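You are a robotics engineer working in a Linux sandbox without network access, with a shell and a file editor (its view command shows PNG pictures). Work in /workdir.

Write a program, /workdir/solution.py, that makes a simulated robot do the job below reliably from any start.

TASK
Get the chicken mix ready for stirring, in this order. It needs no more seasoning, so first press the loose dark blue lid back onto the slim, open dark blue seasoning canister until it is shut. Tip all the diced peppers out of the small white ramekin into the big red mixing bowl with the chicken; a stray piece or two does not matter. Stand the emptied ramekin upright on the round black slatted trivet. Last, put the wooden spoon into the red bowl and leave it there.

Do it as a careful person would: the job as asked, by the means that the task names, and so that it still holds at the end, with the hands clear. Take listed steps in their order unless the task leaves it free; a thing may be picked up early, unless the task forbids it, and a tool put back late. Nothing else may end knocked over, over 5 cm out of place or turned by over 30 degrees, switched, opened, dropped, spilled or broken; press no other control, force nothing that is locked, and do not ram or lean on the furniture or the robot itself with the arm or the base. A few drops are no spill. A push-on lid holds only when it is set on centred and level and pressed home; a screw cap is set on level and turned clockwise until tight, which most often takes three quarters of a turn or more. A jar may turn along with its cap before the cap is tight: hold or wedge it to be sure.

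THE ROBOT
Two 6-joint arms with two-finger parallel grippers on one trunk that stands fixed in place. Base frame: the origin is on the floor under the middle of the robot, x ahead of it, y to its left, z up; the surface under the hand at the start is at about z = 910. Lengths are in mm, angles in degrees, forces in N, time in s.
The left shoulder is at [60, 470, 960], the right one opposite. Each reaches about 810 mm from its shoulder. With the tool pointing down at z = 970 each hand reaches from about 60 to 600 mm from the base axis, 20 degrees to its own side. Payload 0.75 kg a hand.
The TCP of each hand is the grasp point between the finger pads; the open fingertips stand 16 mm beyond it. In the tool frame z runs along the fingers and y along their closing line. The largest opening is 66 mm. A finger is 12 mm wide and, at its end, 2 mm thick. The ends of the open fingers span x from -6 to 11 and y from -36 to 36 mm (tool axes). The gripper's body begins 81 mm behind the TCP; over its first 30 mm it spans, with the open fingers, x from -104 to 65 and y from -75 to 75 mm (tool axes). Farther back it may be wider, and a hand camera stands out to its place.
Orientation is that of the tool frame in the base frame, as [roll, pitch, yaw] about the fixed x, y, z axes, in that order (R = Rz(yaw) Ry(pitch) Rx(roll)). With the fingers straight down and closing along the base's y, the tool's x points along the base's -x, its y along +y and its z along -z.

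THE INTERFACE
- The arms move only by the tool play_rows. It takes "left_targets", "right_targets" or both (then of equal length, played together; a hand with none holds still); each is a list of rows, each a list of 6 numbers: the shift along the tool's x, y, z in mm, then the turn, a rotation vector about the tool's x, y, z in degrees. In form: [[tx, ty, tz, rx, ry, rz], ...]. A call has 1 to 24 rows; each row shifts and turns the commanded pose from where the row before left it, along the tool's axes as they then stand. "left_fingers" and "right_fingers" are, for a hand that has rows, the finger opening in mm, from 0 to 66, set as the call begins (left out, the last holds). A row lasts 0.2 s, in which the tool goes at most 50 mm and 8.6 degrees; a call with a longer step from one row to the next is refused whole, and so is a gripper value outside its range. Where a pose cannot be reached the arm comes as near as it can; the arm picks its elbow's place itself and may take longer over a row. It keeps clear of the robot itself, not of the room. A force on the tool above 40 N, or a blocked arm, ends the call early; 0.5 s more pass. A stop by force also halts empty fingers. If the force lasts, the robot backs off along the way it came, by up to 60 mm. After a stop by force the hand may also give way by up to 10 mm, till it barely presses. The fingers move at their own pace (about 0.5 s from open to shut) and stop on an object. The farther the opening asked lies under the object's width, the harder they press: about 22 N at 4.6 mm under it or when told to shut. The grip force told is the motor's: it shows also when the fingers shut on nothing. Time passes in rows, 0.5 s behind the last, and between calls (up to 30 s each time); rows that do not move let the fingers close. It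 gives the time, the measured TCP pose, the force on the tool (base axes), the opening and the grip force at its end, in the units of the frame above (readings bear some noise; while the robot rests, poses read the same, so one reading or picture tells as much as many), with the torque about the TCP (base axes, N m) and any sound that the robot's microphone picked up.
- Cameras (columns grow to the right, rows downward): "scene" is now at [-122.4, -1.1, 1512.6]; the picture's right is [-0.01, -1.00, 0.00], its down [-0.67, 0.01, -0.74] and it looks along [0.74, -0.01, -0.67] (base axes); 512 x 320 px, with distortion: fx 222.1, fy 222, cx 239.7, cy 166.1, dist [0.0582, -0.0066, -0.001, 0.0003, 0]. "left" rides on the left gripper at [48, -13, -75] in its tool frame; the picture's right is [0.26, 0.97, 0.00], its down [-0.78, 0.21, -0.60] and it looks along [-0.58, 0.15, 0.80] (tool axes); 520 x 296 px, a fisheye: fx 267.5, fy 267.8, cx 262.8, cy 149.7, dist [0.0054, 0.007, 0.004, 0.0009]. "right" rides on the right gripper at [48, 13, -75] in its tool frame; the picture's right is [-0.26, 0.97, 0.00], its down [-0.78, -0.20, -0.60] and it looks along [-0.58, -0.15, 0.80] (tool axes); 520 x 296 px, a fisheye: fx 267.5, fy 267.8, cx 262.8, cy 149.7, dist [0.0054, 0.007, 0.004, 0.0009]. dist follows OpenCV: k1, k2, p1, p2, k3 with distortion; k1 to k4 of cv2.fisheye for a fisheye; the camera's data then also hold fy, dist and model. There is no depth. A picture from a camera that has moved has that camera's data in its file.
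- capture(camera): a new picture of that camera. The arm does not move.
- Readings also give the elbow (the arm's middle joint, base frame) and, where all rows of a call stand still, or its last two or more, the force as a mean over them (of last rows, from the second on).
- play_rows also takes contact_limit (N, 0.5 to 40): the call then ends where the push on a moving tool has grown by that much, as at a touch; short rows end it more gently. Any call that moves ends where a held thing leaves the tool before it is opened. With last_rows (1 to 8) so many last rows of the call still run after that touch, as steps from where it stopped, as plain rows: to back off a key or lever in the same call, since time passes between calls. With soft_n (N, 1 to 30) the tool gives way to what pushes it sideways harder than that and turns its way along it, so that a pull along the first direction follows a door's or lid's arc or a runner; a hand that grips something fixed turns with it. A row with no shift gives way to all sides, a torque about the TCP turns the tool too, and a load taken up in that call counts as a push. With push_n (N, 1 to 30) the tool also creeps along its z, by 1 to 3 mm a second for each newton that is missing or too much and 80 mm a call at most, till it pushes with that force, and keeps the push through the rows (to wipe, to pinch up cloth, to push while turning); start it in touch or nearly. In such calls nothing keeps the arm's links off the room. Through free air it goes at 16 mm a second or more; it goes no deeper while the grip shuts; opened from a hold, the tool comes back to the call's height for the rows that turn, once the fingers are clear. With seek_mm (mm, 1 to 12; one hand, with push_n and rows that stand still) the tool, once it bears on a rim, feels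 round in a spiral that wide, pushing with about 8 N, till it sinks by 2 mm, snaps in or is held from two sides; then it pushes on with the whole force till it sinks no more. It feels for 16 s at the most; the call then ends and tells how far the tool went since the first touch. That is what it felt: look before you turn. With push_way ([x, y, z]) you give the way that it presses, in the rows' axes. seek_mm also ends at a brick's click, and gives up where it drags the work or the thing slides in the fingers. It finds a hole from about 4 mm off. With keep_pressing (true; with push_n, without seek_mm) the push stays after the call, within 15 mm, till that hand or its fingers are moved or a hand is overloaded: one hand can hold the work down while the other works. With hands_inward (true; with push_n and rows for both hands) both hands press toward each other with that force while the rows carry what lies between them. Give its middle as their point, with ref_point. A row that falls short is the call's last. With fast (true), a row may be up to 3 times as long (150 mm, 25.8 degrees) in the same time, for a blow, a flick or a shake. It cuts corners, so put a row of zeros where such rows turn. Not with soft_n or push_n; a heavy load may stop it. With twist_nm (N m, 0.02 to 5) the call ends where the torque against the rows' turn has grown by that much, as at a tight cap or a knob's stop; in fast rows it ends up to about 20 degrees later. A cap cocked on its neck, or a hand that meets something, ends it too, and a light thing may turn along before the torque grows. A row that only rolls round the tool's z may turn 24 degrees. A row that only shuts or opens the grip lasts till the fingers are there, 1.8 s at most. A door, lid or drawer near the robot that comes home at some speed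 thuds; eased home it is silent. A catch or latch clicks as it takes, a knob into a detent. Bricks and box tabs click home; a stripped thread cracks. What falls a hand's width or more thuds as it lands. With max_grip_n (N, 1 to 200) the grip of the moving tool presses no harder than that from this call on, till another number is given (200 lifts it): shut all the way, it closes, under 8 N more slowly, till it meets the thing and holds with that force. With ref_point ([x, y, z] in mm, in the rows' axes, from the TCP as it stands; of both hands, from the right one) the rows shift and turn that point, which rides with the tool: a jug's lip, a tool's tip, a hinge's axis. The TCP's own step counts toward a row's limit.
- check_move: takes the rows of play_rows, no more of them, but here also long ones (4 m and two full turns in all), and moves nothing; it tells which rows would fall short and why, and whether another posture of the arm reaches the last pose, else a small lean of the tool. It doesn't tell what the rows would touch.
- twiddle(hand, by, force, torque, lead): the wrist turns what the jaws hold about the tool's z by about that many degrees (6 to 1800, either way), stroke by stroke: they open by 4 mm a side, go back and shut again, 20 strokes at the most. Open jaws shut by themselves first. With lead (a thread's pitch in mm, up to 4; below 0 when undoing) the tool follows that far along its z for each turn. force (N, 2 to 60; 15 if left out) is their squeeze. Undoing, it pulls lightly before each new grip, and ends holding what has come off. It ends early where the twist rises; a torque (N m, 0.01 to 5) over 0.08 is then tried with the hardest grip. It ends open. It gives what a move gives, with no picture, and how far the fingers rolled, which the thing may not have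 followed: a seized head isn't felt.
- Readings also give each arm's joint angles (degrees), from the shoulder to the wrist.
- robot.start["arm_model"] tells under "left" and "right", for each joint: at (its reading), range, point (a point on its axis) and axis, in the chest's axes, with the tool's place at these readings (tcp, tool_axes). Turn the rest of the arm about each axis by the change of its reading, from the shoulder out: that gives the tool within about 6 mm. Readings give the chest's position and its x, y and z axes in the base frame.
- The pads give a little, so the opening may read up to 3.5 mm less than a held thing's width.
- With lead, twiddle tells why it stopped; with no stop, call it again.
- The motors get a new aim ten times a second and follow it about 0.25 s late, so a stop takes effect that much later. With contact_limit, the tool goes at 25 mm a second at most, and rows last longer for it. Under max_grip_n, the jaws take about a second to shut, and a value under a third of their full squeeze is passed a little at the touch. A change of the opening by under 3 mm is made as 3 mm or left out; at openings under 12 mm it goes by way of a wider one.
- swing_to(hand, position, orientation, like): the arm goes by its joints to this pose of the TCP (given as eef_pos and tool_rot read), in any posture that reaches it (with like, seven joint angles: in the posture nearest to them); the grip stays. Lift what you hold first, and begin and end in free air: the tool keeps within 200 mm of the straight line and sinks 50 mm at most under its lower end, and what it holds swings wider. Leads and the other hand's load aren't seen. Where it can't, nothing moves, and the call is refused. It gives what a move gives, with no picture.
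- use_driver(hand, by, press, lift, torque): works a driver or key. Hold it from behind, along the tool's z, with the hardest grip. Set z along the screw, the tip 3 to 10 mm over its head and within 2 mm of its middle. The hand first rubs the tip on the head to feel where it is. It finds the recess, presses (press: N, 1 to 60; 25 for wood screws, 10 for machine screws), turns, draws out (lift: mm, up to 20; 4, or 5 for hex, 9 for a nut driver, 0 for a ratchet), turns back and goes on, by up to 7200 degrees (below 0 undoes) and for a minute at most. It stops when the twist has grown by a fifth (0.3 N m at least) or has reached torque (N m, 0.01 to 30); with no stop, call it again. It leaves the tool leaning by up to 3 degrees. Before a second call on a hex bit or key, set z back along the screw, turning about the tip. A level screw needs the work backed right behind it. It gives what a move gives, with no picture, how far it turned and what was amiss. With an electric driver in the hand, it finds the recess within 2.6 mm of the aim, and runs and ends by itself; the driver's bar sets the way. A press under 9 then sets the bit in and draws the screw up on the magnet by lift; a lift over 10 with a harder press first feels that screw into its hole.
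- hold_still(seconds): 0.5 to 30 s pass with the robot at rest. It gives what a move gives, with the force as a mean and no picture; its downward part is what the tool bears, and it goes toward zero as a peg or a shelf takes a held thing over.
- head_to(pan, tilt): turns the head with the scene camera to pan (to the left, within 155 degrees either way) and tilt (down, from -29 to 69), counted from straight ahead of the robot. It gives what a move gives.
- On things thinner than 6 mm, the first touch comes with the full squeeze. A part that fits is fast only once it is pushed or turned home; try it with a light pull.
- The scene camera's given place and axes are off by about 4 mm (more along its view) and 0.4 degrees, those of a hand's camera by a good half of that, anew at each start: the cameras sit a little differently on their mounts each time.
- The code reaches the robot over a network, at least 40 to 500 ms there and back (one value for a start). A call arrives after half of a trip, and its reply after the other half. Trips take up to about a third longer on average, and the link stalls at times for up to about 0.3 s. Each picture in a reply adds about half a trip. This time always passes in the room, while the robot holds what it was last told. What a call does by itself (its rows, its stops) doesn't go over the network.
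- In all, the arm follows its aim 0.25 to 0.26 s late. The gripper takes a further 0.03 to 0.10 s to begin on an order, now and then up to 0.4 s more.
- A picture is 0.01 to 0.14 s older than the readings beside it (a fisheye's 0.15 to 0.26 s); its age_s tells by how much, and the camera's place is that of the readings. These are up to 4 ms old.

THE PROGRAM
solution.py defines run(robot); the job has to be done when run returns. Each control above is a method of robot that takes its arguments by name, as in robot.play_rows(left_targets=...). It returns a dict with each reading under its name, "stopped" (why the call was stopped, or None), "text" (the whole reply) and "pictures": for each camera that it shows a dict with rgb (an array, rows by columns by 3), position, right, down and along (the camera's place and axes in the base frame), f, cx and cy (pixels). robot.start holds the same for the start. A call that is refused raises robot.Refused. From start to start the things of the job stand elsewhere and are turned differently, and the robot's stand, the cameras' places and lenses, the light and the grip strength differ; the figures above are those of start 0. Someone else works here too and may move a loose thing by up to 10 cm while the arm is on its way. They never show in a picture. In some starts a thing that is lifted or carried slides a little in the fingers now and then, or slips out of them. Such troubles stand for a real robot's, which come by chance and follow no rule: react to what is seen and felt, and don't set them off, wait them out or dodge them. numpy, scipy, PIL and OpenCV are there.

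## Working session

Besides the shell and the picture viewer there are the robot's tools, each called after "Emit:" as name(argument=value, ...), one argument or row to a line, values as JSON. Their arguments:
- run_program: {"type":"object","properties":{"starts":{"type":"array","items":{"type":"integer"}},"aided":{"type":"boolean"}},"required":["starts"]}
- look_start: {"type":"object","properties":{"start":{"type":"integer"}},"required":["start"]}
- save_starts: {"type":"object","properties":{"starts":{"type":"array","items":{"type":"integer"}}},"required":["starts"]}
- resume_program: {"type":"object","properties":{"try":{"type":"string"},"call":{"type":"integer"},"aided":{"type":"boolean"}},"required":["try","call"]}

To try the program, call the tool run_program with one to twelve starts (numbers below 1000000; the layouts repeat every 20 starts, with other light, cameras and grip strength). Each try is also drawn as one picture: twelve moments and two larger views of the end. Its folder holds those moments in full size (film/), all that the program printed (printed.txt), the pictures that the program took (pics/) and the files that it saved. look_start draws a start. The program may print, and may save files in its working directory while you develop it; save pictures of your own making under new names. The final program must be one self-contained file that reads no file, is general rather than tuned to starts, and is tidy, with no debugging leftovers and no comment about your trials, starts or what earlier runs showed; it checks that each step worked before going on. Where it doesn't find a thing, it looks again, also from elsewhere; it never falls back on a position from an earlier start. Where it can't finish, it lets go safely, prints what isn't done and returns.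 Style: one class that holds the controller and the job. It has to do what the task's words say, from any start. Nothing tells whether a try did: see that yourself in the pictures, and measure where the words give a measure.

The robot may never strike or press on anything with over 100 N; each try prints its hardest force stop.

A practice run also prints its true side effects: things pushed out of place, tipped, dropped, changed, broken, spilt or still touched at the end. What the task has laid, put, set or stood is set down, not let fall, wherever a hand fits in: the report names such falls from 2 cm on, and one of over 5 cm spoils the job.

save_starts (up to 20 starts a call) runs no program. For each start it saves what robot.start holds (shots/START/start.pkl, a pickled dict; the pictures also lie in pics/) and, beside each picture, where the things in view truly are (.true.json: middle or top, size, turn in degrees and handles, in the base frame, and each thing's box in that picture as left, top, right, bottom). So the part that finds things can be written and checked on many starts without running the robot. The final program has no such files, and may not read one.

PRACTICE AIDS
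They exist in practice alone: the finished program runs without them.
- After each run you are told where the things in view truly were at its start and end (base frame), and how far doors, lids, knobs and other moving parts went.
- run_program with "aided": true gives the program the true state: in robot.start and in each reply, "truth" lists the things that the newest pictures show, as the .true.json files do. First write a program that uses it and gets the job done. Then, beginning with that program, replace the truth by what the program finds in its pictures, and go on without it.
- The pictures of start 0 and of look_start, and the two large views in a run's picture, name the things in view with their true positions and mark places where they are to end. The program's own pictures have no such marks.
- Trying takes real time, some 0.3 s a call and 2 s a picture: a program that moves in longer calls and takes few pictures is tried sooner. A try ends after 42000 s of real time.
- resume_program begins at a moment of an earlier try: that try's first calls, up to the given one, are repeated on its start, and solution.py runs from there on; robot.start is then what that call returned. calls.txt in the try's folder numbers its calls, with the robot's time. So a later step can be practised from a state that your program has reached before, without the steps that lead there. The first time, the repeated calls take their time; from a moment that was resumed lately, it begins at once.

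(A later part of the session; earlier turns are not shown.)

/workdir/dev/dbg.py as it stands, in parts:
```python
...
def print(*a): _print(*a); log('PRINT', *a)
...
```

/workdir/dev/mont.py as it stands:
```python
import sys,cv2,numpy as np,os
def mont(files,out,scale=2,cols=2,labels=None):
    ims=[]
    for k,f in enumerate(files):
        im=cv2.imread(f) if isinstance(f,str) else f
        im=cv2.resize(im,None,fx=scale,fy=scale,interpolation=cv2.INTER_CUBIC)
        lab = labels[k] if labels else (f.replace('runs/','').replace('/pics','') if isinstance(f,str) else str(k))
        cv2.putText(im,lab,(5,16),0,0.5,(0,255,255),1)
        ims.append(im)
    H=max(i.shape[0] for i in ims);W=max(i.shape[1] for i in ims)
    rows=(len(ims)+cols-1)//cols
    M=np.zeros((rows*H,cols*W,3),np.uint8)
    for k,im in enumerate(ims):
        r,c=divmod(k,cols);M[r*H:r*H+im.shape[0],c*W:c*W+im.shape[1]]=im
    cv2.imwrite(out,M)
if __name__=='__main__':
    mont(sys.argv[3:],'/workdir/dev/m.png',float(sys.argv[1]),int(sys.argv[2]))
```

```bash
cd /workdir; P=runs/073_start1000/pics; python3 dev/mont.py 1.2 3 $P/045_right.png $P/050_right.png $P/055_right.png $P/057_right.png $P/059_right.png $P/071_right.png; sed -n 420,660p dev/p3_job.py
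```

```text
        for lean in (15, 25, 35):
            options.append((0.2 * lean, lean, [at(30), at(0)]))
        lean, q = self.choose(hand, options)
        self.travel(hand, *at(30), q, fingers=0)
        self.settle(hand, *at(10), 1.2, 2)
        self.move(hand, at(0), step=3)
        for force in (9, 15, 20, 23, 26, 29, 32):
            if self.snapped or force > most or np.linalg.norm(self.now[hand + "_ft_force"]) > 35:
                break
            self.press(hand, *at(0), *np.linspace(force - 5, force, 5))
        self.move(hand, at(22), step=5)

    def shut_canister(self):
        if not self.snapped and not self.lid_is_on():
            self.put_lid_on()
        hand = self.hand_for("canister")
        presses = 0
        for _ in range(10):
            if self.snapped:
                return
            shift = self.look_down_on_lid(hand)
            if shift is None:
                heading = self.high_side(hand)
                if heading is None and presses % 3 < 2:
                    self.press_lid(hand, 32 if presses else 20)
                    presses += 1
                    continue
                presses += heading is None
                shift = 4 * flat(heading or 0.0)
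            self.nudge_lid(hand, shift)
        raise RuntimeError("the lid has not snapped home")

    # ---------------------------------------------------------------- the ramekin
    # It is pinched by its wall, with the hand's camera looking into it, and is tipped by rolling the hand over.

    @staticmethod
    def pinch(foot, heading, side, up=0.0):
        """The pose that pinches the wall of a ramekin standing at 'foot', which then is on that side (left: 1) of the fingers."""
        rot = leaning(heading, 45.0, 180.0)
        return foot + turn(Z, heading) @ (9.0, -46.0 * side, 58.0 - 19.0 + up) - rot @ TIP, rot

    def pouring(self, hand, start, rim, axes):
        """The ways to tip a ramekin, whose rim and axes are given in the tool's, over the bowl, from the pose 'start'."""
        bowl, shape = self.at["bowl"], rim + np.vstack([rings(0, 49), rings(-58, 45)]) @ axes.T
        bearing, side = self.bearing(hand, bowl), -np.sign(rim[1])
        for short, offset in product((0, 20, 40, 60), range(-90, 91, 15)):
            poses = []
            for part in np.linspace(0, 1, 7):
                rot = leaning(bearing + offset, 45 + 52 * part ** 1.5, 180 * (1 - side * part))
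                height = WORKTOP + 112 - min((BODY @ rot.T)[:, 2].min() - 21, (shape @ rot.T)[:, 2].min() - 30 * (1 - 2 * part))
                poses.append(((bowl - short * (1.5 - part) * flat(bearing) - rot @ rim) * (1, 1, 0) + height * Z, rot))
            yield 0.5 * short + 0.1 * abs(offset), poses, [self.above(hand, *start, poses[0][0][2]), *poses]

    def standing(self, hand, start, rim, axes):
        """The ways to stand a held ramekin on the trivet, from the pose 'start'."""
        level = turn(np.degrees(np.cross(start[1] @ axes[:, 2], Z))) @ start[1]
        for yaw in range(-120, 121, 15):
            rot = turn(Z, yaw) @ level
            pos = self.at["trivet"] + (18 + 58) * Z - rot @ rim
            outward = abs((pos - TOOL_LENGTH * rot[:, 2])[1]) - abs(self.arm[hand].shoulder[1])
            yield 0.1 * abs(yaw) + 0.3 * max(outward, 0), (pos, rot), [(pos * (1, 1, 0) + start[0][2] * Z, rot), (pos, rot)]

    def take_ramekin(self):
        def uses(grip):
            pos, rot = self.pinch(foot, *grip)
            return self.pouring(hand, (pos, rot), rot.T @ (foot + 58 * Z - pos), rot.T)

        hand = self.hand_for("ramekin")
        foot, options = self.at["ramekin"], []
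        for offset, side in product(range(-100, 101, 10), (1, -1)):
            heading = self.bearing(hand, foot) + offset
            poses = [self.pinch(foot - 55 * flat(heading), heading, side, 70), self.pinch(foot, heading, side)]
            options.append((0.1 * abs(offset), (heading, side), poses))
        (heading, side), q = self.choose_grip(hand, options, uses)
        self.travel(hand, *self.pinch(foot - 55 * flat(heading), heading, side, 70), q, fingers=18)
        self.find(hand, "ramekin")
        self.settle(hand, *self.pinch(self.at["ramekin"], heading, side, 33), 1.5, 1)
        self.sight(hand, "ramekin", 40)
        self.settle(hand, *self.pinch(self.at["ramekin"], heading, side, 25), 1.0, 2)
        self.move(hand, self.pinch(self.at["ramekin"], heading, side), step=5)
        self.grip(hand, 0)
        self.take_up(hand, "ramekin", 18, (9, 10), self.at["ramekin"] + 58 * Z)
        self.move(hand, self.pinch(self.at["ramekin"], heading, side, 20), step=5)
        self.check_load(hand, 5.0)

    def peppers_left(self, hand):
        """The share of the ramekin's inside that is still green or yellow; red may be the bowl, mirrored in the glaze."""
        view, load = self.check_load(hand), self.arm[hand].load
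        pos, rot = self.pose(hand)
        inside = np.vstack([circle(radius, 0.0, np.arange(0, 360, 100 / radius)) for radius in np.arange(1, 43, 1.7)])
        pixels = self.project(view, pos + (load.pos + inside @ load.rot.T) @ rot.T)
        seen = self.sample(view.free, pixels, "constant") > 0.9
        return (self.sample(self.shade(view, "greenish"), pixels)[seen] > 0.6).mean()

    def tip_peppers(self):
        self.clear_hands()
        self.survey("bowl", "trivet")
        if not self.tipped:  # from afar, the ramekin is known only by its peppers
            self.survey("ramekin")
        self.take_ramekin()
        hand = self.hand_for("ramekin")
        load = self.arm[hand].load
        self.rise(hand, 1100.0, step=15)
        self.survey("bowl")
        for _ in range(3):
            poses, _ = self.choose(hand, self.pouring(hand, self.pose(hand), load.pos, load.rot), self.joints(hand))
            self.move(hand, self.above(hand, *self.pose(hand), poses[0][0][2]), poses[0], step=20, swing=4)
            if not self.has_moved("bowl"):
                break
        self.check_load(hand)
        self.tipped = True
        self.move(hand, *poses[1:], step=12, swing=3.5)
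        for _ in range(4):
            if self.peppers_left(hand) < 0.02:
                break
            self.move(hand, *[poses[-2], poses[-1]] * 2, swing=7)
        left = self.peppers_left(hand)
        self.move(hand, *poses[-2::-1], step=20)
        if left > 0.05:
            raise RuntimeError("peppers are still in the ramekin")

    def stand_ramekin(self):
        hand = self.hand_for("ramekin")
        if not self.arm[hand].load:
            self.take_ramekin()
            self.rise(hand, 1100.0, step=15)
        load = self.arm[hand].load
        self.check_load(hand)
        self.survey("trivet")
        for _ in range(3):
            (pos, rot), _ = self.choose(hand, self.standing(hand, self.pose(hand), load.pos, load.rot), self.joints(hand))
            self.move(hand, self.above(hand, pos, rot, self.pose(hand)[0][2]), step=25)
            if not self.has_moved("trivet"):
                break
        self.move(hand, (pos + 25 * Z, rot), step=20)
        self.check_load(hand)
        rot = turn(np.degrees(np.cross(rot @ load.rot[:, 2], Z))) @ rot
        self.lower(hand, self.at["trivet"] + (18 + 58) * Z - rot @ load.pos, rot, 12.0)
        self.at["ramekin"] = self.pose(hand)[0] + rot @ load.pos - 58 * Z
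        self.let_go(hand)
        if self.sight(hand, "ramekin") > 20:
            raise RuntimeError("the ramekin doesn't stand where it was set")
        self.park(hand)
        if not self.spot(self.look("scene"), "ramekin on the trivet", self.at["trivet"], 130):
            raise RuntimeError("the ramekin is not on the trivet")

    # ---------------------------------------------------------------- the spoon

    def spoon_grip(self, along, flip, lean, roll, up=0.0):
        """The pose that holds the handle so far from the head, leaning along the handle and rolled about it."""
        axes = turn(Z, heading_of(self.axes["spoon"][:, 0]))
        rot = axes @ turn(X, roll) @ leaning(0.0, lean, flip)
        return self.at["spoon"] + axes @ (-along, 0, 10) + (9.0 - TIP[2]) * rot[:, 2] - TIP[0] * rot[:, 0] + up * Z, rot

    def laying(self, hand, start, head, axes):
        """The ways to carry a held spoon over everything and lay it with its head on the food and its handle on the bowl's rim."""
        for yaw, roll, aside in product(range(0, 360, 15), range(-45, 46, 15), (0, 30, -30, 55, -55)):
            spoon = turn(Z, yaw) @ turn(Y, 20.0) @ turn(X, roll)
            rest = self.at["bowl"] + turn(Z, yaw) @ (-np.sqrt(133 ** 2 - aside ** 2), aside, 112 + 6)
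            rot = spoon @ axes.T
            pos = rest + 160 * spoon[:, 0] - rot @ head
            cost = 1.2 * abs(roll) + 0.4 * abs(aside) + 0.03 * np.linalg.norm(turn_between(start[1], rot))
            poses = [self.above(hand, *start, pos[2] + 110), self.above(hand, pos, rot, pos[2] + 110), (pos, rot)]
            yield cost, poses, poses

    def take_spoon(self, hand):
        def uses(grip):
            pos, rot = self.spoon_grip(*grip)
            return self.laying(hand, (pos, rot), rot.T @ (self.at["spoon"] + 10 * Z - pos), rot.T @ self.axes["spoon"])

        options = [(0.2 * (grip[0] - 88) + 0.2 * abs(grip[2]) + 0.8 * abs(grip[3]), grip, [self.spoon_grip(*grip, up) for up in (60, 0)])
                   for grip in product((88, 125), (0, 180), range(-30, 46, 15), range(-24, 25, 8))]
        grip, q = self.choose_grip(hand, options, uses)
        self.travel(hand, *self.above(hand, *self.spoon_grip(*grip), 1030.0), q, fingers=28)
        self.find(hand, "spoon")
        self.settle(hand, *self.spoon_grip(*grip, 30), 1.5, 1)
        self.sight(hand, "spoon", 30)
        self.lower(hand, *self.spoon_grip(*grip, 3), 5.0)
        self.grip(hand, 0)
        self.take_up(hand, "spoon", 28, (0, 7), self.at["spoon"] + 10 * Z, self.axes["spoon"])
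        self.move(hand, self.spoon_grip(*grip, 30), step=6)
        self.check_load(hand)

    def spoon_is_in(self):
        self.clear_hands()
        self.survey("bowl")
        return self.spot(self.look("scene"), "spoon in the bowl", self.at["bowl"], 84) is not None

    def lay_spoon(self):
        if self.spoon_is_in():
            return
        self.survey("spoon")
        hand = self.hand_for("spoon")
        self.take_spoon(hand)
        load = self.arm[hand].load
        self.rise(hand, 1100.0, step=20)
        self.check_load(hand)
        self.has_moved("bowl")
        for _ in range(3):
            poses, _ = self.choose(hand, self.laying(hand, self.pose(hand), load.pos, load.rot), self.joints(hand))
            self.move(hand, *poses[:2], step=25)
            if not self.has_moved("bowl"):
                break
        self.check_load(hand)
        self.lower(hand, *poses[2], 14.0)
        self.let_go(hand)
        if not self.spoon_is_in():
            raise RuntimeError("the spoon doesn't lie in the bowl")

    # ---------------------------------------------------------------- the job

    def clear_hands(self):
        """Sets down whatever is still held and takes both hands back to where they started."""
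        for hand, arm in self.arm.items():
            for _ in range(3):
                try:
                    if arm.load:
                        self.put_back(hand)
                    self.park(hand)
                    break
                except RuntimeError as trouble:
                    print("while clearing the %s hand: %s" % (hand, trouble))

    def attempt(self, words, step):
        """Tries a step up to six times, and tells whether it worked."""
        for _ in range(6):
            try:
                step()
                return True
            except RuntimeError as trouble:
                print("could not %s: %s" % (words, trouble))
                self.clear_hands()
        return False

    def run(self):
        steps = [("shut the canister", self.shut_canister), ("tip the peppers into the bowl", self.tip_peppers),
                 ("stand the ramekin on the trivet", self.stand_ramekin), ("put the spoon into the bowl", self.lay_spoon)]
        while steps and self.attempt(*steps[0]):
            steps.pop(0)
        self.clear_hands()
        print("not done: " + "; ".join(words for words, _ in steps) if steps else "done")
```

View /workdir/dev/m.png

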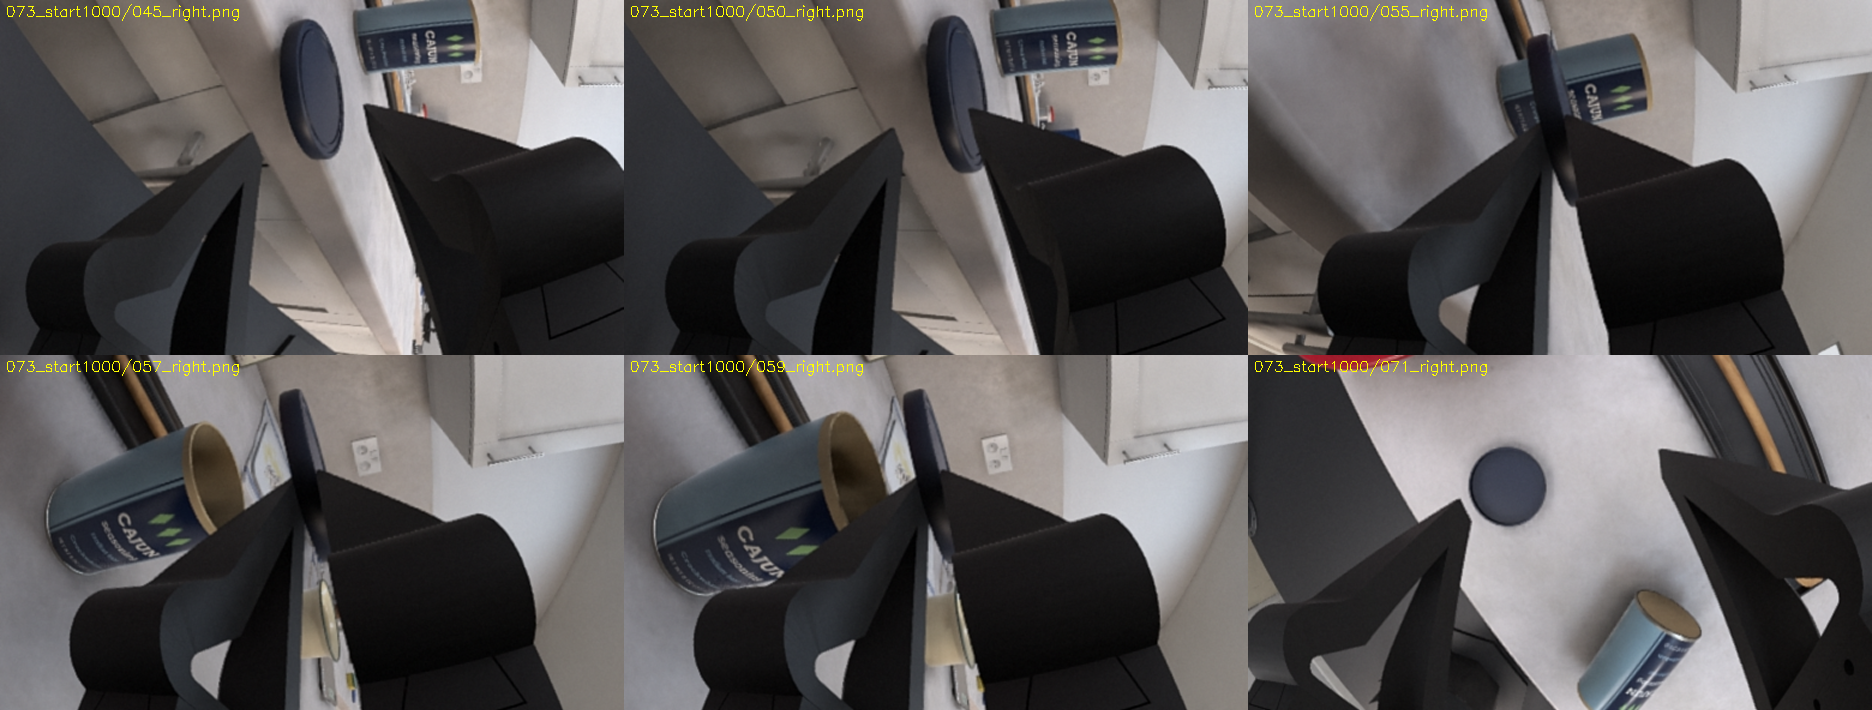

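```bash
cd /workdir; cat dev/p1_arm.py; cat dev/mk.sh; cat dev/e10.py
```

```text
class Cook:
    """Moves the arms, finds the things and does the job. A step that goes wrong raises RuntimeError."""

    def __init__(self, robot):
        self.robot = robot
        self.now = dict(robot.start)
        self.at, self.axes, self.surveyed, self.edge = {}, {}, {}, 0.0
        self.snapped = self.tipped = False
        self.arm = {hand: self.read_arm(hand) for hand in ("left", "right")}

    # ---------------------------------------------------------------- the arms

    def read_arm(self, hand):
        """An arm's geometry and state. 'aim' is its commanded pose; 'offsets' are how far its joints are from their readings."""
        model = self.robot.start["arm_model"][hand]
        chest = np.array(self.now["chest position"])
        used = [j for j, (low, high) in enumerate(model["range"]) if high > low]
        points = np.array(model["point"])[used] + chest
        return SimpleNamespace(
            used=used, at=np.array(model["at"])[used], limits=np.array(model["range"])[used],
            points=points, axes=unit(np.array(model["axis"])[used]), shoulder=points[1],
            tcp=np.array(model["tcp"]) + chest, tool=Rotation.from_matrix(np.array(model["tool_axes"]).T).as_matrix(),
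            home=self.reading(hand), aim=self.reading(hand), offsets=np.zeros(6), sightings=[], load=None,
            camera=self.find_camera(hand, self.robot.start["pictures"][hand]))

    def reading(self, hand):
        rot = Rotation.from_euler("xyz", self.now[hand + "_tool_rot"], degrees=True).as_matrix()
        return np.array(self.now[hand + "_eef_pos"], float), rot

    def joints(self, hand):
        """The true joint angles, worked out from the tool's reading, which is finer than their own."""
        arm = self.arm[hand]
        return self.inverse(hand, *self.reading(hand), np.array(self.now[hand + "_joint angles"])[arm.used]) + arm.offsets

    def pose(self, hand):
        return self.forward(hand, self.joints(hand))[:2]

    def command(self, hand, q):
        """The pose that the robot reads, and is told, when its joints truly are at q."""
        return self.forward(hand, q - self.arm[hand].offsets)[:2]

    def calibrate(self, hand, point, normal, place, doubts):
        """Fits the joints' offsets anew, adding that a point and a normal, seen in tool axes, are at 'place' and upright."""
        arm = self.arm[hand]
        arm.sightings.append((self.joints(hand) - arm.offsets, point, normal, place, np.array(doubts)))
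        for _ in range(4):
            rows, misses = [np.diag(1 / OFFSET_SPREAD)], [-arm.offsets / OFFSET_SPREAD]
            for q, point, normal, place, doubts in arm.sightings:
                pos, rot, jacobian = self.forward(hand, q + arm.offsets)
                slopes = np.vstack([jacobian[:3] + np.radians(np.cross(jacobian[3:].T, rot @ point)).T,
                                    np.cross(jacobian[3:].T, rot @ normal).T[:2]])
                miss = np.r_[place - pos - rot @ point, -np.degrees(rot @ normal)[:2]]
                trust = 1 / np.hypot(doubts, 0.4 * miss)
                rows.append(slopes * trust[:, None])
                misses.append(miss * trust)
            arm.offsets = arm.offsets + np.linalg.lstsq(np.vstack(rows), np.concatenate(misses), rcond=None)[0]

    def forward(self, hand, q):
        """The tool's place, axes and Jacobian at these joint angles."""
        arm = self.arm[hand]
        steps = Rotation.from_rotvec(arm.axes * (q - arm.at)[:, None], degrees=True).as_matrix()
        rot, shift, axes, points = np.eye(3), np.zeros(3), [], []
        for step, axis, point in zip(steps, arm.axes, arm.points):
            axes.append(rot @ axis)
            points.append(rot @ point + shift)
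            shift = shift + rot @ (point - step @ point)
            rot = rot @ step
        pos, axes = rot @ arm.tcp + shift, np.array(axes)
        return pos, rot @ arm.tool, np.vstack([np.radians(np.cross(axes, pos - points)).T, axes.T])

    def inverse(self, hand, pos, rot, q):
        """The joint angles for a pose that are reached by going on from q."""
        for _ in range(40):
            p, r, jacobian = self.forward(hand, q)
            miss = np.r_[pos - p, turn_between(r, rot)]
            step = np.linalg.solve(jacobian.T @ jacobian + 1e-4 * np.eye(6), jacobian.T @ miss)
            q = q + step * min(1.0, 15.0 / (np.abs(step).max() + 1e-9))
            if np.abs(step).max() < 2e-3:
                break
        return q

    def postures(self, hand, pos, rot):
        """The joint angles for a pose, with the wrist bent one way and the other."""
        q = self.inverse(hand, pos, rot, np.array([heading_of(self.wrist(hand, pos, rot)), 0, 110, 0, 45, 0.0]))
        both = [q, q * (1, 1, 1, 1, -1, 1) + (0, 0, 0, 180, 0, 180)]
        return sorted(((q + 180) % 360 - 180 for q in both), key=lambda q: -q[4])

    def wrist(self, hand, pos, rot):
        return pos - TOOL_LENGTH * rot[:, 2] - self.arm[hand].shoulder

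    def bearing(self, hand, pos):
        return heading_of(pos - self.arm[hand].shoulder)

    def clearance(self, pos, rot):
        """The least gap between the hand and the worktop or the things on it; fingers that are at work don't count."""
        points = pos + np.vstack([BODY, FINGERS]) @ rot.T
        least = (points[:, 2] - np.where(points[:, 0] > self.edge - 20, WORKTOP, STAND))[:len(BODY)].min()
        held = [arm.load.name for arm in self.arm.values() if arm.load]
        for name in {"canister", "ramekin", "bowl", "trivet"}.intersection(self.at).difference(held):
            radius, height = SIZE[name]
            outside, over = np.hypot(*(points - self.at[name]).T[:2]) - radius, points[:, 2] - WORKTOP - height
            gaps = np.maximum(outside, over)
            if name == "bowl":
                gaps = np.maximum(gaps, np.minimum(-outside - 20, over + 30))
            at_work = held or np.hypot(*(pos - self.at[name])[:2]) < radius + 10
            least = min(least, gaps[:len(BODY) if at_work else None].min())
        return least

    def ways(self, hand, options, start=None):
        """Of the options (cost, choice, poses), those whose poses the arm can take in turn, the best first.

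        Yields the whole cost, the choice and the joint angles at its first pose; with 'start' these follow on from those."""
        ranked = []
        for cost, choice, poses in options:
            spans = [np.linalg.norm(self.wrist(hand, *pose)) for pose in poses]
            if 170 < min(spans) and max(spans) < REACH + 50:
                gap = min(self.clearance(*pose) for pose in poses)
                strain = max(max(spans) - REACH + 15, 0) ** 2 / 30 + max(220 - min(spans), 0) + 2 * max(20 - gap, 0)
                ranked += [(cost + strain, choice, poses)] * int(gap > 3)
        for cost, choice, poses in sorted(ranked, key=lambda option: option[0]):
            approach = [self.above(hand, *poses[0])] if start is None else []
            for q in self.postures(hand, *poses[0]) if start is None else [start]:
                if self.can_follow(hand, q, approach + poses):
                    yield cost, choice, q

    def can_follow(self, hand, q, poses):
        """Whether the joints get through the poses from q, within their limits and with the wrist never straight."""
        low, high = (self.arm[hand].limits + (6, -6)).T
        bent = np.sign(q[4])
        for pose in between([self.forward(hand, q)[:2], *poses], 150.0, 25.0):
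            q = self.inverse(hand, *pose, q)
            if not ((low < q).all() and (q < high).all() and q[4] * bent > 15):
                return False
        return True

    def choose(self, hand, options, start=None):
        for _, choice, q in self.ways(hand, options, start):
            return choice, q
        raise RuntimeError("the %s hand has no way to get there" % hand)

    def choose_grip(self, hand, options, uses):
        """Like choose, counting in the best of the ways on from each grip, which uses(grip) gives."""
        least, best = np.inf, None
        for cost, grip, q in self.ways(hand, options):
            if cost > least - 15:
                break
            cost += next(self.ways(hand, uses(grip), q), (np.inf,))[0]
            if cost < least:
                least, best = cost, (grip, q)
        if not best:
            raise RuntimeError("the %s hand has no grip that would serve" % hand)
        return best

    # ---------------------------------------------------------------- moves

    def call(self, name, **args):
        try:
            reply = getattr(self.robot, name)(**args)
        except self.robot.Refused as refusal:
            raise RuntimeError("%s was refused: %s" % (name, refusal)) from refusal
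        self.now.update(reply)
        self.snapped = self.snapped or "snap" in reply["text"]
        return reply

    def play(self, hand, aims, fingers=None, rest=0, **options):
        """Leads the commanded pose through the aims."""
        arm = self.arm[hand]
        path = [arm.aim, *between([arm.aim, *aims], 48.0, 8.4)]
        rows = [np.r_[rot.T @ (to_pos - pos), rot.T @ turn_between(rot, to_rot)].tolist()
                for (pos, rot), (to_pos, to_rot) in zip(path, path[1:])] + [[0.0] * 6] * rest
        if fingers is not None:
            options[hand + "_fingers"] = float(fingers)
        for first in range(0, len(rows), 24):
            stopped = self.call("play_rows", **{hand + "_targets": rows[first:first + 24]}, **options)["stopped"]
            if stopped:
                arm.aim = self.reading(hand)
                raise RuntimeError(stopped)
        arm.aim = path[-1]

    def lag(self, hand, q):
        """How far each joint sags, and how far its command must lead it before it moves."""
        _, rot, jacobian = self.forward(hand, q)
        lever = (np.degrees(jacobian[2]) - 120 * np.cross(jacobian[3:].T, rot[:, 2])[:, 2]) / 100
        return SAG * lever, FRICTION + LOADED_FRICTION * np.abs(lever)

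    def move(self, hand, *poses, step=30.0, swing=6.0, **options):
        """Takes the tool through the poses in straight lines, with commands that make up for the joints' lag."""
        q, aims = self.joints(hand), []
        for pos, rot in between([self.pose(hand), *poses], step, swing):
            before, q = q, self.inverse(hand, pos, rot, q)
            sag, friction = self.lag(hand, q)
            aims.append(self.command(hand, q + sag + friction * np.clip((q - before) / 0.03, -1, 1)))
        self.play(hand, aims, **options)

    def settle(self, hand, pos, rot, within=0.8, tries=3, **options):
        """Moves to a pose, then nudges the joints that are still off until the tool is that near."""
        self.move(hand, (pos, rot), **options)
        arm, goal = self.arm[hand], self.inverse(hand, pos, rot, self.joints(hand))
        sag, friction = self.lag(hand, goal)
        lever = np.linalg.norm(self.forward(hand, goal)[2][:3], axis=0) + 0.8
        last = np.full(6, np.inf)
        for _ in range(tries):
            p, r = self.pose(hand)
            if np.linalg.norm(p - pos) < within and np.linalg.norm(turn_between(r, rot)) < 0.7:
                break
            q = self.joints(hand)
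            lead = self.inverse(hand, *arm.aim, goal) + arm.offsets - q - sag
            way = np.sign(goal - q)
            stuck = (np.abs(q - last) < 0.03) & (lead * way > 0)
            push = np.minimum(np.maximum(lead * way, 0.7 * friction) + 0.05 * stuck, friction + 0.6)
            lagging = np.abs(goal - q) * lever > 0.45 * within
            last = q
            self.play(hand, [self.command(hand, goal + sag + np.where(lagging, way * push, 0.5 * lead))])

    def press(self, hand, pos, rot, *forces):
        """With the tool touching at this pose, bends the joints so that it pushes straight down with each force in turn."""
        q = self.inverse(hand, pos, rot, self.joints(hand))
        sag, friction = self.lag(hand, q)
        bend = -np.degrees(self.forward(hand, q)[2][2]) / 1000 / STIFFNESS
        self.play(hand, [self.command(hand, q + sag + force * bend + friction * np.clip(50 * bend, -1, 1)) for force in forces])

    def lower(self, hand, pos, rot, doubt=8.0):
        """Goes down to about this pose until the hand, or what it holds, is borne; then takes the push off."""
        self.move(hand, (pos + (doubt + 4) * Z, rot), step=12)
        self.move(hand, (pos + doubt * Z, rot), step=2)
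        pos, free = self.pose(hand)
        for down in np.arange(3.0, 2 * doubt + 6, 3.0):
            self.move(hand, (pos - down * Z, free), step=2)
            if self.pose(hand)[0][2] > pos[2] - down + 3.5:
                break
        self.move(hand, self.pose(hand))

    def grip(self, hand, opening):
        self.play(hand, [], fingers=opening, rest=4)

    def above(self, hand, pos, rot, height=CLEAR_HEIGHT):
        """The pose raised to a height, and drawn in towards the shoulder if the arm is too short for that."""
        pos = np.array([pos[0], pos[1], max(pos[2], height)])
        wrist = self.wrist(hand, pos, rot)
        too_far = np.hypot(*wrist[:2]) - np.sqrt(REACH ** 2 - wrist[2] ** 2)
        return pos - max(too_far, 0.0) * unit(wrist * (1, 1, 0)), rot

    def rise(self, hand, height=CLEAR_HEIGHT, **options):
        pos, rot = self.pose(hand)
        self.move(hand, *(self.above(hand, pos, rot, z) for z in np.linspace(pos[2], height, 4)[1:]), **options)

    def travel(self, hand, pos, rot, q, fingers=None):
        """Takes the empty hand over everything to a pose, in the posture of the joint angles q."""
        arm = self.arm[hand]
        if self.pose(hand)[0][2] < CLEAR_HEIGHT - 15:
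            self.rise(hand)
        q = self.inverse(hand, *self.above(hand, pos, rot), q)
        high, like = self.command(hand, q), np.zeros(7)
        like[arm.used] = q - arm.offsets
        angles = Rotation.from_matrix(high[1]).as_euler("xyz", degrees=True)
        stopped = self.call("swing_to", hand=hand, position=high[0].tolist(), orientation=angles.tolist(), like=like.tolist())["stopped"]
        arm.aim = self.reading(hand) if stopped else high
        if stopped:
            raise RuntimeError(stopped)
        self.move(hand, (pos, rot), fingers=fingers)

    def park(self, hand):
        arm = self.arm[hand]
        if np.linalg.norm(self.pose(hand)[0] - arm.home[0]) > 30:
            self.travel(hand, *arm.home, arm.at, fingers=66)

#!/bin/sh
# mk.sh [dbg [experiment]] : builds ../solution.py
cd /workdir/dev
if [ -z "$1" ]; then cat p0_head.py p1_arm.py p2_see.py p3_job.py p9_run.py > ../solution.py
else cat p0_head.py p1_arm.py p2_see.py p3_job.py dbg.py $2 > ../solution.py; fi
python3 -m py_compile ../solution.py && rm -rf ../__pycache__
class E(Dbg):
    def attempt(s, words, step):
        log('STEP', words, 'c%d' % s.calls); return super().attempt(words, step)
    def spoon_is_in(s):
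        r = super().spoon_is_in(); s.fits = []; s.show('end'); log('SPOON in', r, '%.2f' % s.score, s.tt('spoon')); return r
    def let_go(s, hand):
        n = s.arm[hand].load.name; s.look(hand); a = s.tt(n); super().let_go(hand); s.look(hand); s.show('letgo'); log('LETGO', a, '->', s.tt(n))
EXP = E
```

```bash
cd /workdir; cat dev/dbg.py; cat dev/p0_head.py | sed -n 1,113p
```

```text
import pickle, builtins, os, traceback
np.set_printoptions(precision=1, suppress=True, linewidth=220)
_print = builtins.print
def log(*a):
    with open('log.txt', 'a') as f: _print(*a, file=f)
def print(*a): _print(*a); log('PRINT', *a)
def rv(R): return Rotation.from_matrix(R).as_rotvec(degrees=True)
TN = {'lidded canister': 'seasoning canister', 'lid': 'canister lid', 'canister': 'seasoning canister', 'ramekin': 'ramekin', 'bowl': 'mixing bowl', 'trivet': 'trivet', 'spoon': 'wooden spoon'}
class Dbg(Cook):
    n = 0; calls = 0; trace = []; long = 90; quiet = True
    def __init__(s, robot):
        s.truth = {}; s.pics = []; s.fits = []; s.tnote(robot.start)
        super().__init__(robot); s.fits = []
    def tnote(s, r):
        for t in r.get('truth') or []:
            if isinstance(t, dict) and 'name' in t: s.truth[t['name']] = t
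    def T(s, n):
        t = s.truth.get(TN[n])
        if not t: return np.full(3, np.nan)
        c = np.array(t['centre'], float)
        if n == 'lid' and c[2] > 1000: return c - 3.5 * Z
        if n == 'spoon': return c + 108.5 * flat(t['yaw']) - 12 * Z
        return c - SIZE[n.split()[-1]][1] / 2 * Z
    def tt(s, n):
        t = s.truth.get(TN[n]); return '%s %s tilt %s yaw %s' % (n, t['centre'], t['tilt'], t['yaw']) if t else ''
    def call(s, name, **a):
        r = super().call(name, **a); s.tnote(r); s.calls += 1
        if r['stopped']: log('   STOP', s.calls, name, r['stopped'][:s.long])
        extra = [l for l in r['text'].split('\n') if not l.startswith(('t:', 'left', 'right', 'chest', 'head ', 'taken', 'truth', 'stop'))]
        if extra: log('   TEXT', s.calls, extra)
        return r
    def view_of(s, picture, pos, rot):
        v = Cook.view_of(picture, pos, rot); v.raw = picture['rgb']; return v
    def look(s, c):
        for _, old, *_ in s.pics[-3:-2]: old.rgb = None; old.shades = {}; old.free = old.free.astype(np.uint8)
        v = super().look(c); s.pics.append((c, v, {k: x for k, x in s.now.items() if k not in ('pictures', 'text', 'truth')}, {h: (a.offsets, a.load and dict(vars(a.load))) for h, a in s.arm.items()}, dict(s.truth), dict(s.at))); s.fits = []; return v
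    def fit(s, view, outline, *a, **k):
        f = super().fit(view, outline, *a, **k)
        pts = np.vstack([p for _, p, _ in outline(f.rot.T @ (view.pos - f.pos))])
        s.fits.append((f.match, s.project(view, f.pos + pts @ f.rot.T), f.pos.copy(), f.rot)); return f
    def spot(s, view, name, near, reach):
        f = super().spot(view, name, near, reach); s.score = f.score if f else 0; s.last = f.pos if f else np.full(3, np.nan); return f
    def show(s, tag):
        v = s.pics[-1][1]; im = cv2.resize(v.raw[:, :, ::-1], None, fx=2, fy=2, interpolation=cv2.INTER_CUBIC)
        if s.fits:
            for a in max(s.fits, key=lambda f: f[0])[1]:
                if np.abs(a).max() < 2000: cv2.circle(im, tuple(int(round(k * 2 + .5)) for k in a), 1, (0, 255, 0), -1)
        cv2.imwrite('d%02d_%s.jpg' % (len(s.pics) - 1, tag), im)
    def st(s, h, tag=''):
        p, R = s.pose(h)
        log('%-12s c%d t=%.0f' % (tag, s.calls, s.now['t']), 'pos', p, 'lead', s.arm[h].aim[0] - p, 'F', np.array(s.now[h + '_ft_force']), 'w', s.now[h + '_width'], 'g', s.now[h + '_finger_force'], 'q', s.joints(h).round().astype(int))
    def survey(s, *names):
        super().survey(*names); log('survey c%d' % s.calls, *['%s %s %s' % (n, s.at[n][:2], (s.at[n] - s.T(n))[:2]) for n in names])
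    def sight(s, hand, name, search=0., view=None, *a, **k):
        s.score = 0; s.fits = []
        try:
            off = super().sight(hand, name, search, view, *a, **k); return off
        finally:
            s.show(name.split()[0]); log(' sight v%d' % (len(s.pics) - 1), name, s.at[name], 'err', s.at[name] - s.T(name), 'off', s.arm[hand].offsets, 'score %.2f' % s.score, 'match', '%.2f/%d' % (max([0] + [f[0] for f in s.fits]), len(s.fits)))
    def check_load(s, hand, *a, **k):
        l = s.arm[hand].load
        try: return super().check_load(hand, *a, **k)
        finally:
            s.show('held'); p, R = s.pose(hand)
            log(' load v%d' % (len(s.pics) - 1), l.name, l.pos, 'tilt', (R @ l.rot)[:2, 2] * 57.3, 'at', p + R @ l.pos, 'w', s.now[hand + '_width'], 'g', s.now[hand + '_finger_force'], 'match', '%.2f/%d' % (max([0] + [f[0] for f in s.fits]), len(s.fits)), '| true', s.tt(l.name), s.tt('canister') if l.name == 'lid' else '')
    def choose(s, hand, *a, **k):
        c, q = super().choose(hand, *a, **k); log(' choose', c if np.isscalar(c) or (isinstance(c, tuple) and len(c) == 4) else '', q.round()); return c, q
    def lower(s, hand, pos, rot, *a):
        c = s.calls; s.trace = []
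        try: super().lower(hand, pos, rot, *a)
        finally: log(' lower', s.calls - c, 'calls, end', s.pose(hand)[0] - pos, ' '.join('%.0f/%.1f/%.0f' % (w - pos[2], z - w, f) for w, z, f in s.trace))
    def peppers_left(s, hand):
        x = super().peppers_left(hand); log(' peppers %.3f' % x); return x
    def has_moved(s, n):
        a = s.at[n]; r = super().has_moved(n); log(' moved', n, r, s.last - a, 'score %.2f' % s.score); return r
    def lid_inside(s):
        i = super().lid_inside(); log(' inside %.1f true %.1f' % (i, s.T('lid')[0] - (s.T('bowl')[0] - 180)), s.at['lid'], 'score %.2f' % s.score, 'match %.2f' % s.fits[-1][0]); return i
    def travel(s, hand, *a, **k):
        super().travel(hand, *a, **k); s.st(hand, ' travel')
    def settle(s, hand, pos, rot, *a, **k):
        c = s.calls; s.first = None; super().settle(hand, pos, rot, *a, **k); s.quiet or log('   settle', s.calls - c, 'first', s.first - pos, 'end', s.pose(hand)[0] - pos)
    def move(s, hand, *p, **k):
        r = super().move(hand, *p, **k); s.first = s.pose(hand)[0]; s.trace.append((p[-1][0][2], s.first[2], s.now[hand + '_ft_force'][2]))
        if np.linalg.norm(s.first - p[-1][0]) > 4 and not r: log('   move miss', s.first - p[-1][0])
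        return r
    def grip(s, hand, o):
        super().grip(hand, o); s.st(hand, ' grip %.0f' % o)
    def press(s, hand, pos, rot, *f):
        super().press(hand, pos, rot, *f); s.st(hand, ' press %d' % f[-1])
    def mark(s, hand, tag):
        s.look(hand); s.show(tag); l, c = (s.truth[TN[n]] for n in ('lid', 'canister'))
        log(' mark v%d' % (len(s.pics) - 1), tag, 'lid-can', np.array(l['centre']) - c['centre'], 'tilt', l['tilt'], 'can', c['centre'], c['tilt'])
    def lid_shows_skirt(s, v):
        r = super().lid_shows_skirt(v); log(' upside down', r); return r
    def lidstate(s):
        l, c = (s.truth[TN[n]] for n in ('lid', 'canister')); d = np.array(l['centre']) - c['centre']
        return 'lid-can %d,%d,%d t%d high %.0f can %d,%d' % (*d, l['tilt'], heading_of(-d) % 360, *c['centre'][:2])
    def look_down_on_lid(s, hand):
        r = None
        try: r = super().look_down_on_lid(hand); return r
        finally: s.show('down'); log('LID down v%d c%d' % (len(s.pics) - 1, s.calls), 'shift', r if r is None else r[:2], 'err', (s.at['lid'] - s.T('lid')), 'match %.2f' % max([0] + [f[0] for f in s.fits]), 'score %.2f' % s.score, s.lidstate())
    def nudge_lid(s, hand, shift):
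        try: super().nudge_lid(hand, shift)
        finally: s.show('nudge'); log('LID nudge v%d' % (len(s.pics) - 1), 'err', s.at['lid'] - s.T('lid'), 'match %.2f' % max([0] + [f[0] for f in s.fits]))
    def choose_grip(s, hand, *a):
        import time; t = time.time(); g, q = super().choose_grip(hand, *a); log(' grip choice', np.round(g), q.round(), '%.1fs' % (time.time() - t)); return g, q
    def high_side(s, hand):
        h = super().high_side(hand); log('LID high', h); return h
    def save(s):
        for c, v, *_ in s.pics: v.rgb = None; v.shades = {}; v.free = v.free.astype(np.uint8)
        pickle.dump((s.robot.start, s.pics), open('views.pkl', 'wb'))
def run(robot):
    j = EXP(robot)
    try: j.run()
    except Exception: log(traceback.format_exc()[-700:])
    log('END t=%.0f calls %d' % (j.now['t'], j.calls), *[j.tt(n) for n in list(TN)[1:]]); j.save()
EXP = Dbg
class Resumed:
    """mix-in: carries on from a moment of an earlier try"""
    def __init__(s, robot):
        import types
        start, views = pickle.load(open('/workdir/runs/%s/views.pkl' % s.origin, 'rb'))
        s.real = robot
        super().__init__(types.SimpleNamespace(start=start))
        s.robot = types.SimpleNamespace(start=start, Refused=robot.Refused, **{n: getattr(robot, n) for n in ('play_rows', 'capture', 'swing_to', 'head_to', 'hold_still')})
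        s.now.update(robot.start)
        for h, a in s.arm.items(): a.aim = s.reading(h)
"""Gets the chicken mix ready for stirring: lid on the canister, peppers into the bowl,
ramekin onto the trivet, spoon into the bowl. Lengths are in mm, angles in degrees."""
from contextlib import suppress
from itertools import product
from types import SimpleNamespace

import cv2
import numpy as np
from scipy.ndimage import gaussian_filter1d, map_coordinates
from scipy.spatial.transform import Rotation

X, Y, Z = np.eye(3)
WORKTOP = 910.0
STAND = 835.0  # the top of the robot's own stand, in front of the worktop
CLEAR_HEIGHT = 1120.0
MIDDLE = np.array([300.0, 0.0, WORKTOP])  # of the part of the worktop that is searched

# The arm: its easy reach from shoulder to wrist, beyond which the joints' friction reads as a large force;
# and how far each joint stays behind its command, by friction and, for each 100 mm of leverage,
# by the arm's weight and the friction that this adds.
TOOL_LENGTH = 200.0
REACH = 545.0
FRICTION = np.array([0.18, 0.32, 0.40, 0.17, 0.20, 0.15])
SAG = np.array([0.0, 0.25, 0.13, 0.4, 0.3, 0.0])
LOADED_FRICTION = np.array([0.0, 0.16, 0.0, 0.0, 0.0, 0.0])
OFFSET_SPREAD = np.array([2.0, 1.5, 1.5, 3.5, 2.0, 2.0])  # how far the joints may be from their readings
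STIFFNESS = np.array([0.75, 4.6, 4.0, 0.18, 0.65, 0.18])  # N m for each degree

# The hand, in tool axes: the middle of the fingertips, their corners on the camera's side and the other, and its body.
TIP = np.array([2.6, 0.0, 18.2])
HEEL = np.array([7.3, 0.0, 18.2])
TOE = np.array([-2.1, 0.0, 18.2])
BODY = np.array([(x, y, z) for z in (-81, -111) for x, y in
                 [*product((-28, 28), (-75, -38, 38, 75)), *product((-104, -60, 0, 65), (-28, 28))]]
                + [*product((-35, 35), (-35, 35), (-150, -200)), *product((-20, 30), (-55, 55), (-45,))], float)
FINGERS = np.array([*product((5,), (-38, 38), (15, -15))], float)

# Radius and height of the round things.
SIZE = {"lid": (34.7, 7.0), "canister": (32.6, 110.0), "ramekin": (49.0, 58.0), "bowl": (137.5, 112.0), "trivet": (90.0, 18.0)}


def turn(axis, degrees=1.0):
    return Rotation.from_rotvec(np.asarray(axis, float) * degrees, degrees=True).as_matrix()


def turn_between(a, b):
    """The rotation vector, in base axes, that takes orientation a to b."""
    return Rotation.from_matrix(b @ a.T).as_rotvec(degrees=True)


def between(poses, step, swing):
    """The poses after the first, with more put in so that none is farther than a step and a swing from the last."""
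    for (pos, rot), (to_pos, to_rot) in zip(poses, poses[1:]):
        spin = turn_between(rot, to_rot)
        count = int(max(1, np.ceil(np.linalg.norm(to_pos - pos) / step), np.ceil(np.linalg.norm(spin) / swing)))
        for part in np.arange(1, count + 1) / count:
            yield pos + part * (to_pos - pos), turn(spin, part) @ rot


def unit(v):
    return v / (np.linalg.norm(v, axis=-1, keepdims=True) + 1e-12)


def heading_of(v):
    return np.degrees(np.arctan2(v[1], v[0]))


def flat(heading):
    return turn(Z, heading)[:, 0]


def leaning(heading, lean=0.0, roll=0.0):
    """Fingers raised from straight down towards the heading; unrolled, the camera is behind and under them."""
    return turn(Z, heading) @ turn(Y, -lean) @ np.diag([-1.0, 1.0, -1.0]) @ turn(Z, roll)


def circle(radius, height, degrees):
    a = np.radians(degrees)
    return np.stack([radius * np.cos(a), radius * np.sin(a), height + 0 * a], 1)


def rings(height, *radii):
    return np.vstack([circle(r, height, np.arange(11.0 * k, 360, 22.5)) for k, r in enumerate(radii)])


def ramp(value, low, high):
    return np.clip((value - low) / (high - low), 0.0, 1.0)


# How each thing looks: colours that are expected, or not, at points about its foot, and the least score
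# that counts as found. Round things have x towards the camera; the spoon's handle runs from its head along -x.
HANDLE = np.outer(np.linspace(-55, -250, 16), X)
RAISED = HANDLE[:12] @ turn(Y, 18.0).T + 62 * Z
LABEL = np.array([*product((28,), (-16, 0, 16), range(10, 100, 12))], float)
FLANKS = np.array([*product((0,), (-48, -40, 40, 48), range(15, 90, 12))], float)
LOOKS = {
    "lid": (0.5, [("blue", rings(7, 15, 31)), ("not blue", rings(3, 39, 46)), ("not dark", rings(0, 48, 56))]),
    "canister": (0.45, [("wood", rings(110, 15, 29)), ("not wood", rings(110, 37, 43)), ("not blue", rings(110, 44)),
                       ("some blue", LABEL), ("not pale", LABEL), ("not red", LABEL), ("not blue", FLANKS)]),
    "lidded canister": (0.3, [("blue", rings(113, 15, 30)), ("not blue", circle(41, 113, np.arange(70, 291, 10))),
                              ("some blue", LABEL), ("not pale", LABEL), ("not red", LABEL), ("not blue", FLANKS)]),
    "ramekin": (0.28, [("pepper", rings(50, 18, 35)), ("some green", rings(48, 10, 20, 30)), ("not pepper", rings(58, 47, 54))]),
    "bowl": (0.35, [("red", rings(112, 128, 134)), ("not red", rings(112, 142, 152))]),
    "trivet": (0.65, [("dark", rings(18, 30, 60, 85)), ("not dark", rings(14, 98, 108))]),
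    "ramekin on the trivet": (0.5, [("dark", circle(82, 18, np.arange(-130, 131, 10))), ("not dark", rings(14, 98, 108)),
                                    ("not dark", rings(55, 8, 20))]),
    "spoon": (0.28, [("wood", rings(15, 8, 19)), ("not wood", rings(15, 48, 58)), ("wood", rings(15, 20) * (1.8, 1, 1)),
                    ("wood", HANDLE + 10 * Z), ("not wood", np.vstack([HANDLE + (0, side, 10) for side in (-22, 22)]))]),
    "spoon in the bowl": (0.3, [("wood", rings(62, 8)), ("wood", rings(62, 17)), *(("wood", part) for part in np.split(RAISED, 3)),
                                ("not wood", np.vstack([RAISED + side * Y for side in (-16, 16)]))]),
}
```

```bash
cd /workdir; cp solution.py dev/old/clean_c10.py; cat > solution.py <<'EOF'
import numpy as np, cv2
def run(robot):
    s = robot.start
    print({k: s[k] for k in s if k.startswith('right') or k in ('t', 'stopped')})
    for cam in ('right', 'scene'):
        r = robot.capture(camera=cam)
        cv2.imwrite('p_%s.png' % cam, r['pictures'][cam]['rgb'][:, :, ::-1])
        print([(t['name'], t['centre'], t['tilt']) for t in r.get('truth', []) if 'canister' in t.get('name', '')])
EOF
```

```text
(no output)
```

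Emit:
resume_program(
  try="073_start1000",
  call=54,
  aided=true,
)

```text
start 1000: the program ran to its end; ended at 68 s after 2 calls; force stops 0; side effects: seasoning can is still touched; seasoning can/cap is still touched; picture: runs/074_start1000/film.png
truly, at the start (base frame, mm): seasoning canister middle [400.0, -280.0, 965.0], turned -90.0 degrees; ramekin middle [360.0, 190.0, 939.0], turned -90.0 degrees; mixing bowl middle [400.0, -50.0, 966.0], turned -90.0 degrees; trivet middle [340.0, 360.0, 919.0], turned -90.0 degrees; wooden spoon middle [537.0, -345.0, 922.0], turned -89.0 degrees; canister lid middle [340.0, -380.0, 914.0], turned -90.0 degrees; spoon rest middle [537.0, -335.0, 917.0], turned -89.0 degrees; top worktop unit drawer middle [458.0, 370.0, 780.0], slid to 0.0 (shut 0.0, open 475.0)
truly, at the end (base frame, mm): seasoning canister middle [401.0, -279.0, 964.0], turned -90.0 degrees; ramekin middle [360.0, 190.0, 939.0], turned -90.0 degrees; mixing bowl middle [400.0, -50.0, 966.0], turned -90.0 degrees; trivet middle [340.0, 360.0, 919.0], turned -90.0 degrees; wooden spoon middle [537.0, -345.0, 922.0], turned -89.0 degrees; canister lid middle [396.0, -280.0, 1023.0], turned -91.0 degrees; spoon rest middle [537.0, -335.0, 917.0], turned -89.0 degrees; top worktop unit drawer middle [458.0, 370.0, 780.0], slid to 0.0 (shut 0.0, open 475.0)
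truly, parts that move: top worktop unit drawer slides from 0 (shut) to 475 (open) mm: 0 at the start, 0 to 0 on the way, 0 at the end; right pan cupboard door turns from 0 (shut) to 108 (open) degrees: 0 at the start, 0 to 0 on the way, 0 at the end; left pan cupboard door turns from 0 (shut) to 108 (open) degrees: 0 at the start, 0 to 0 on the way, 0 at the end
{'stopped': None, 't': 67.6, 'right_eef_pos': [352.2, -275.0, 1033.2], 'right_tool_rot': [87.5, -2.0, 80.5], 'right_ft_force': [-2.8, -0.5, 25.7], 'right_mean force': [-3.65, -1.89, 24.61], 'right_torque': [-0.09, -0.74, -0.42], 'right_width': 41.5, 'right_finger_force': 0.1, 'right_joint angles': [67.3, 0.3, 0.0, 141.4, -101.9, 83.9, -125.5], 'right_elbow': [84.0, -414.0, 1260.1], "right joints allow a turn about the tool's z of": [300.0, -50.0]}
[('seasoning canister', [401.0, -279.0, 964.0], 0), ('canister lid', [395.0, -280.0, 1023.0], 1)]
[('seasoning canister', [401.0, -279.0, 964.0], 0), ('canister lid', [396.0, -280.0, 1023.0], 1)]
```

```bash
cd /workdir; ls runs/074_start1000; python3 dev/mont.py 1.8 2 runs/074_start1000/p_right.png runs/074_start1000/p_scene.png
```

```text
calls.txt
film
film.png
p_right.png
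p_scene.png
pics
printed.txt
solution.py
```

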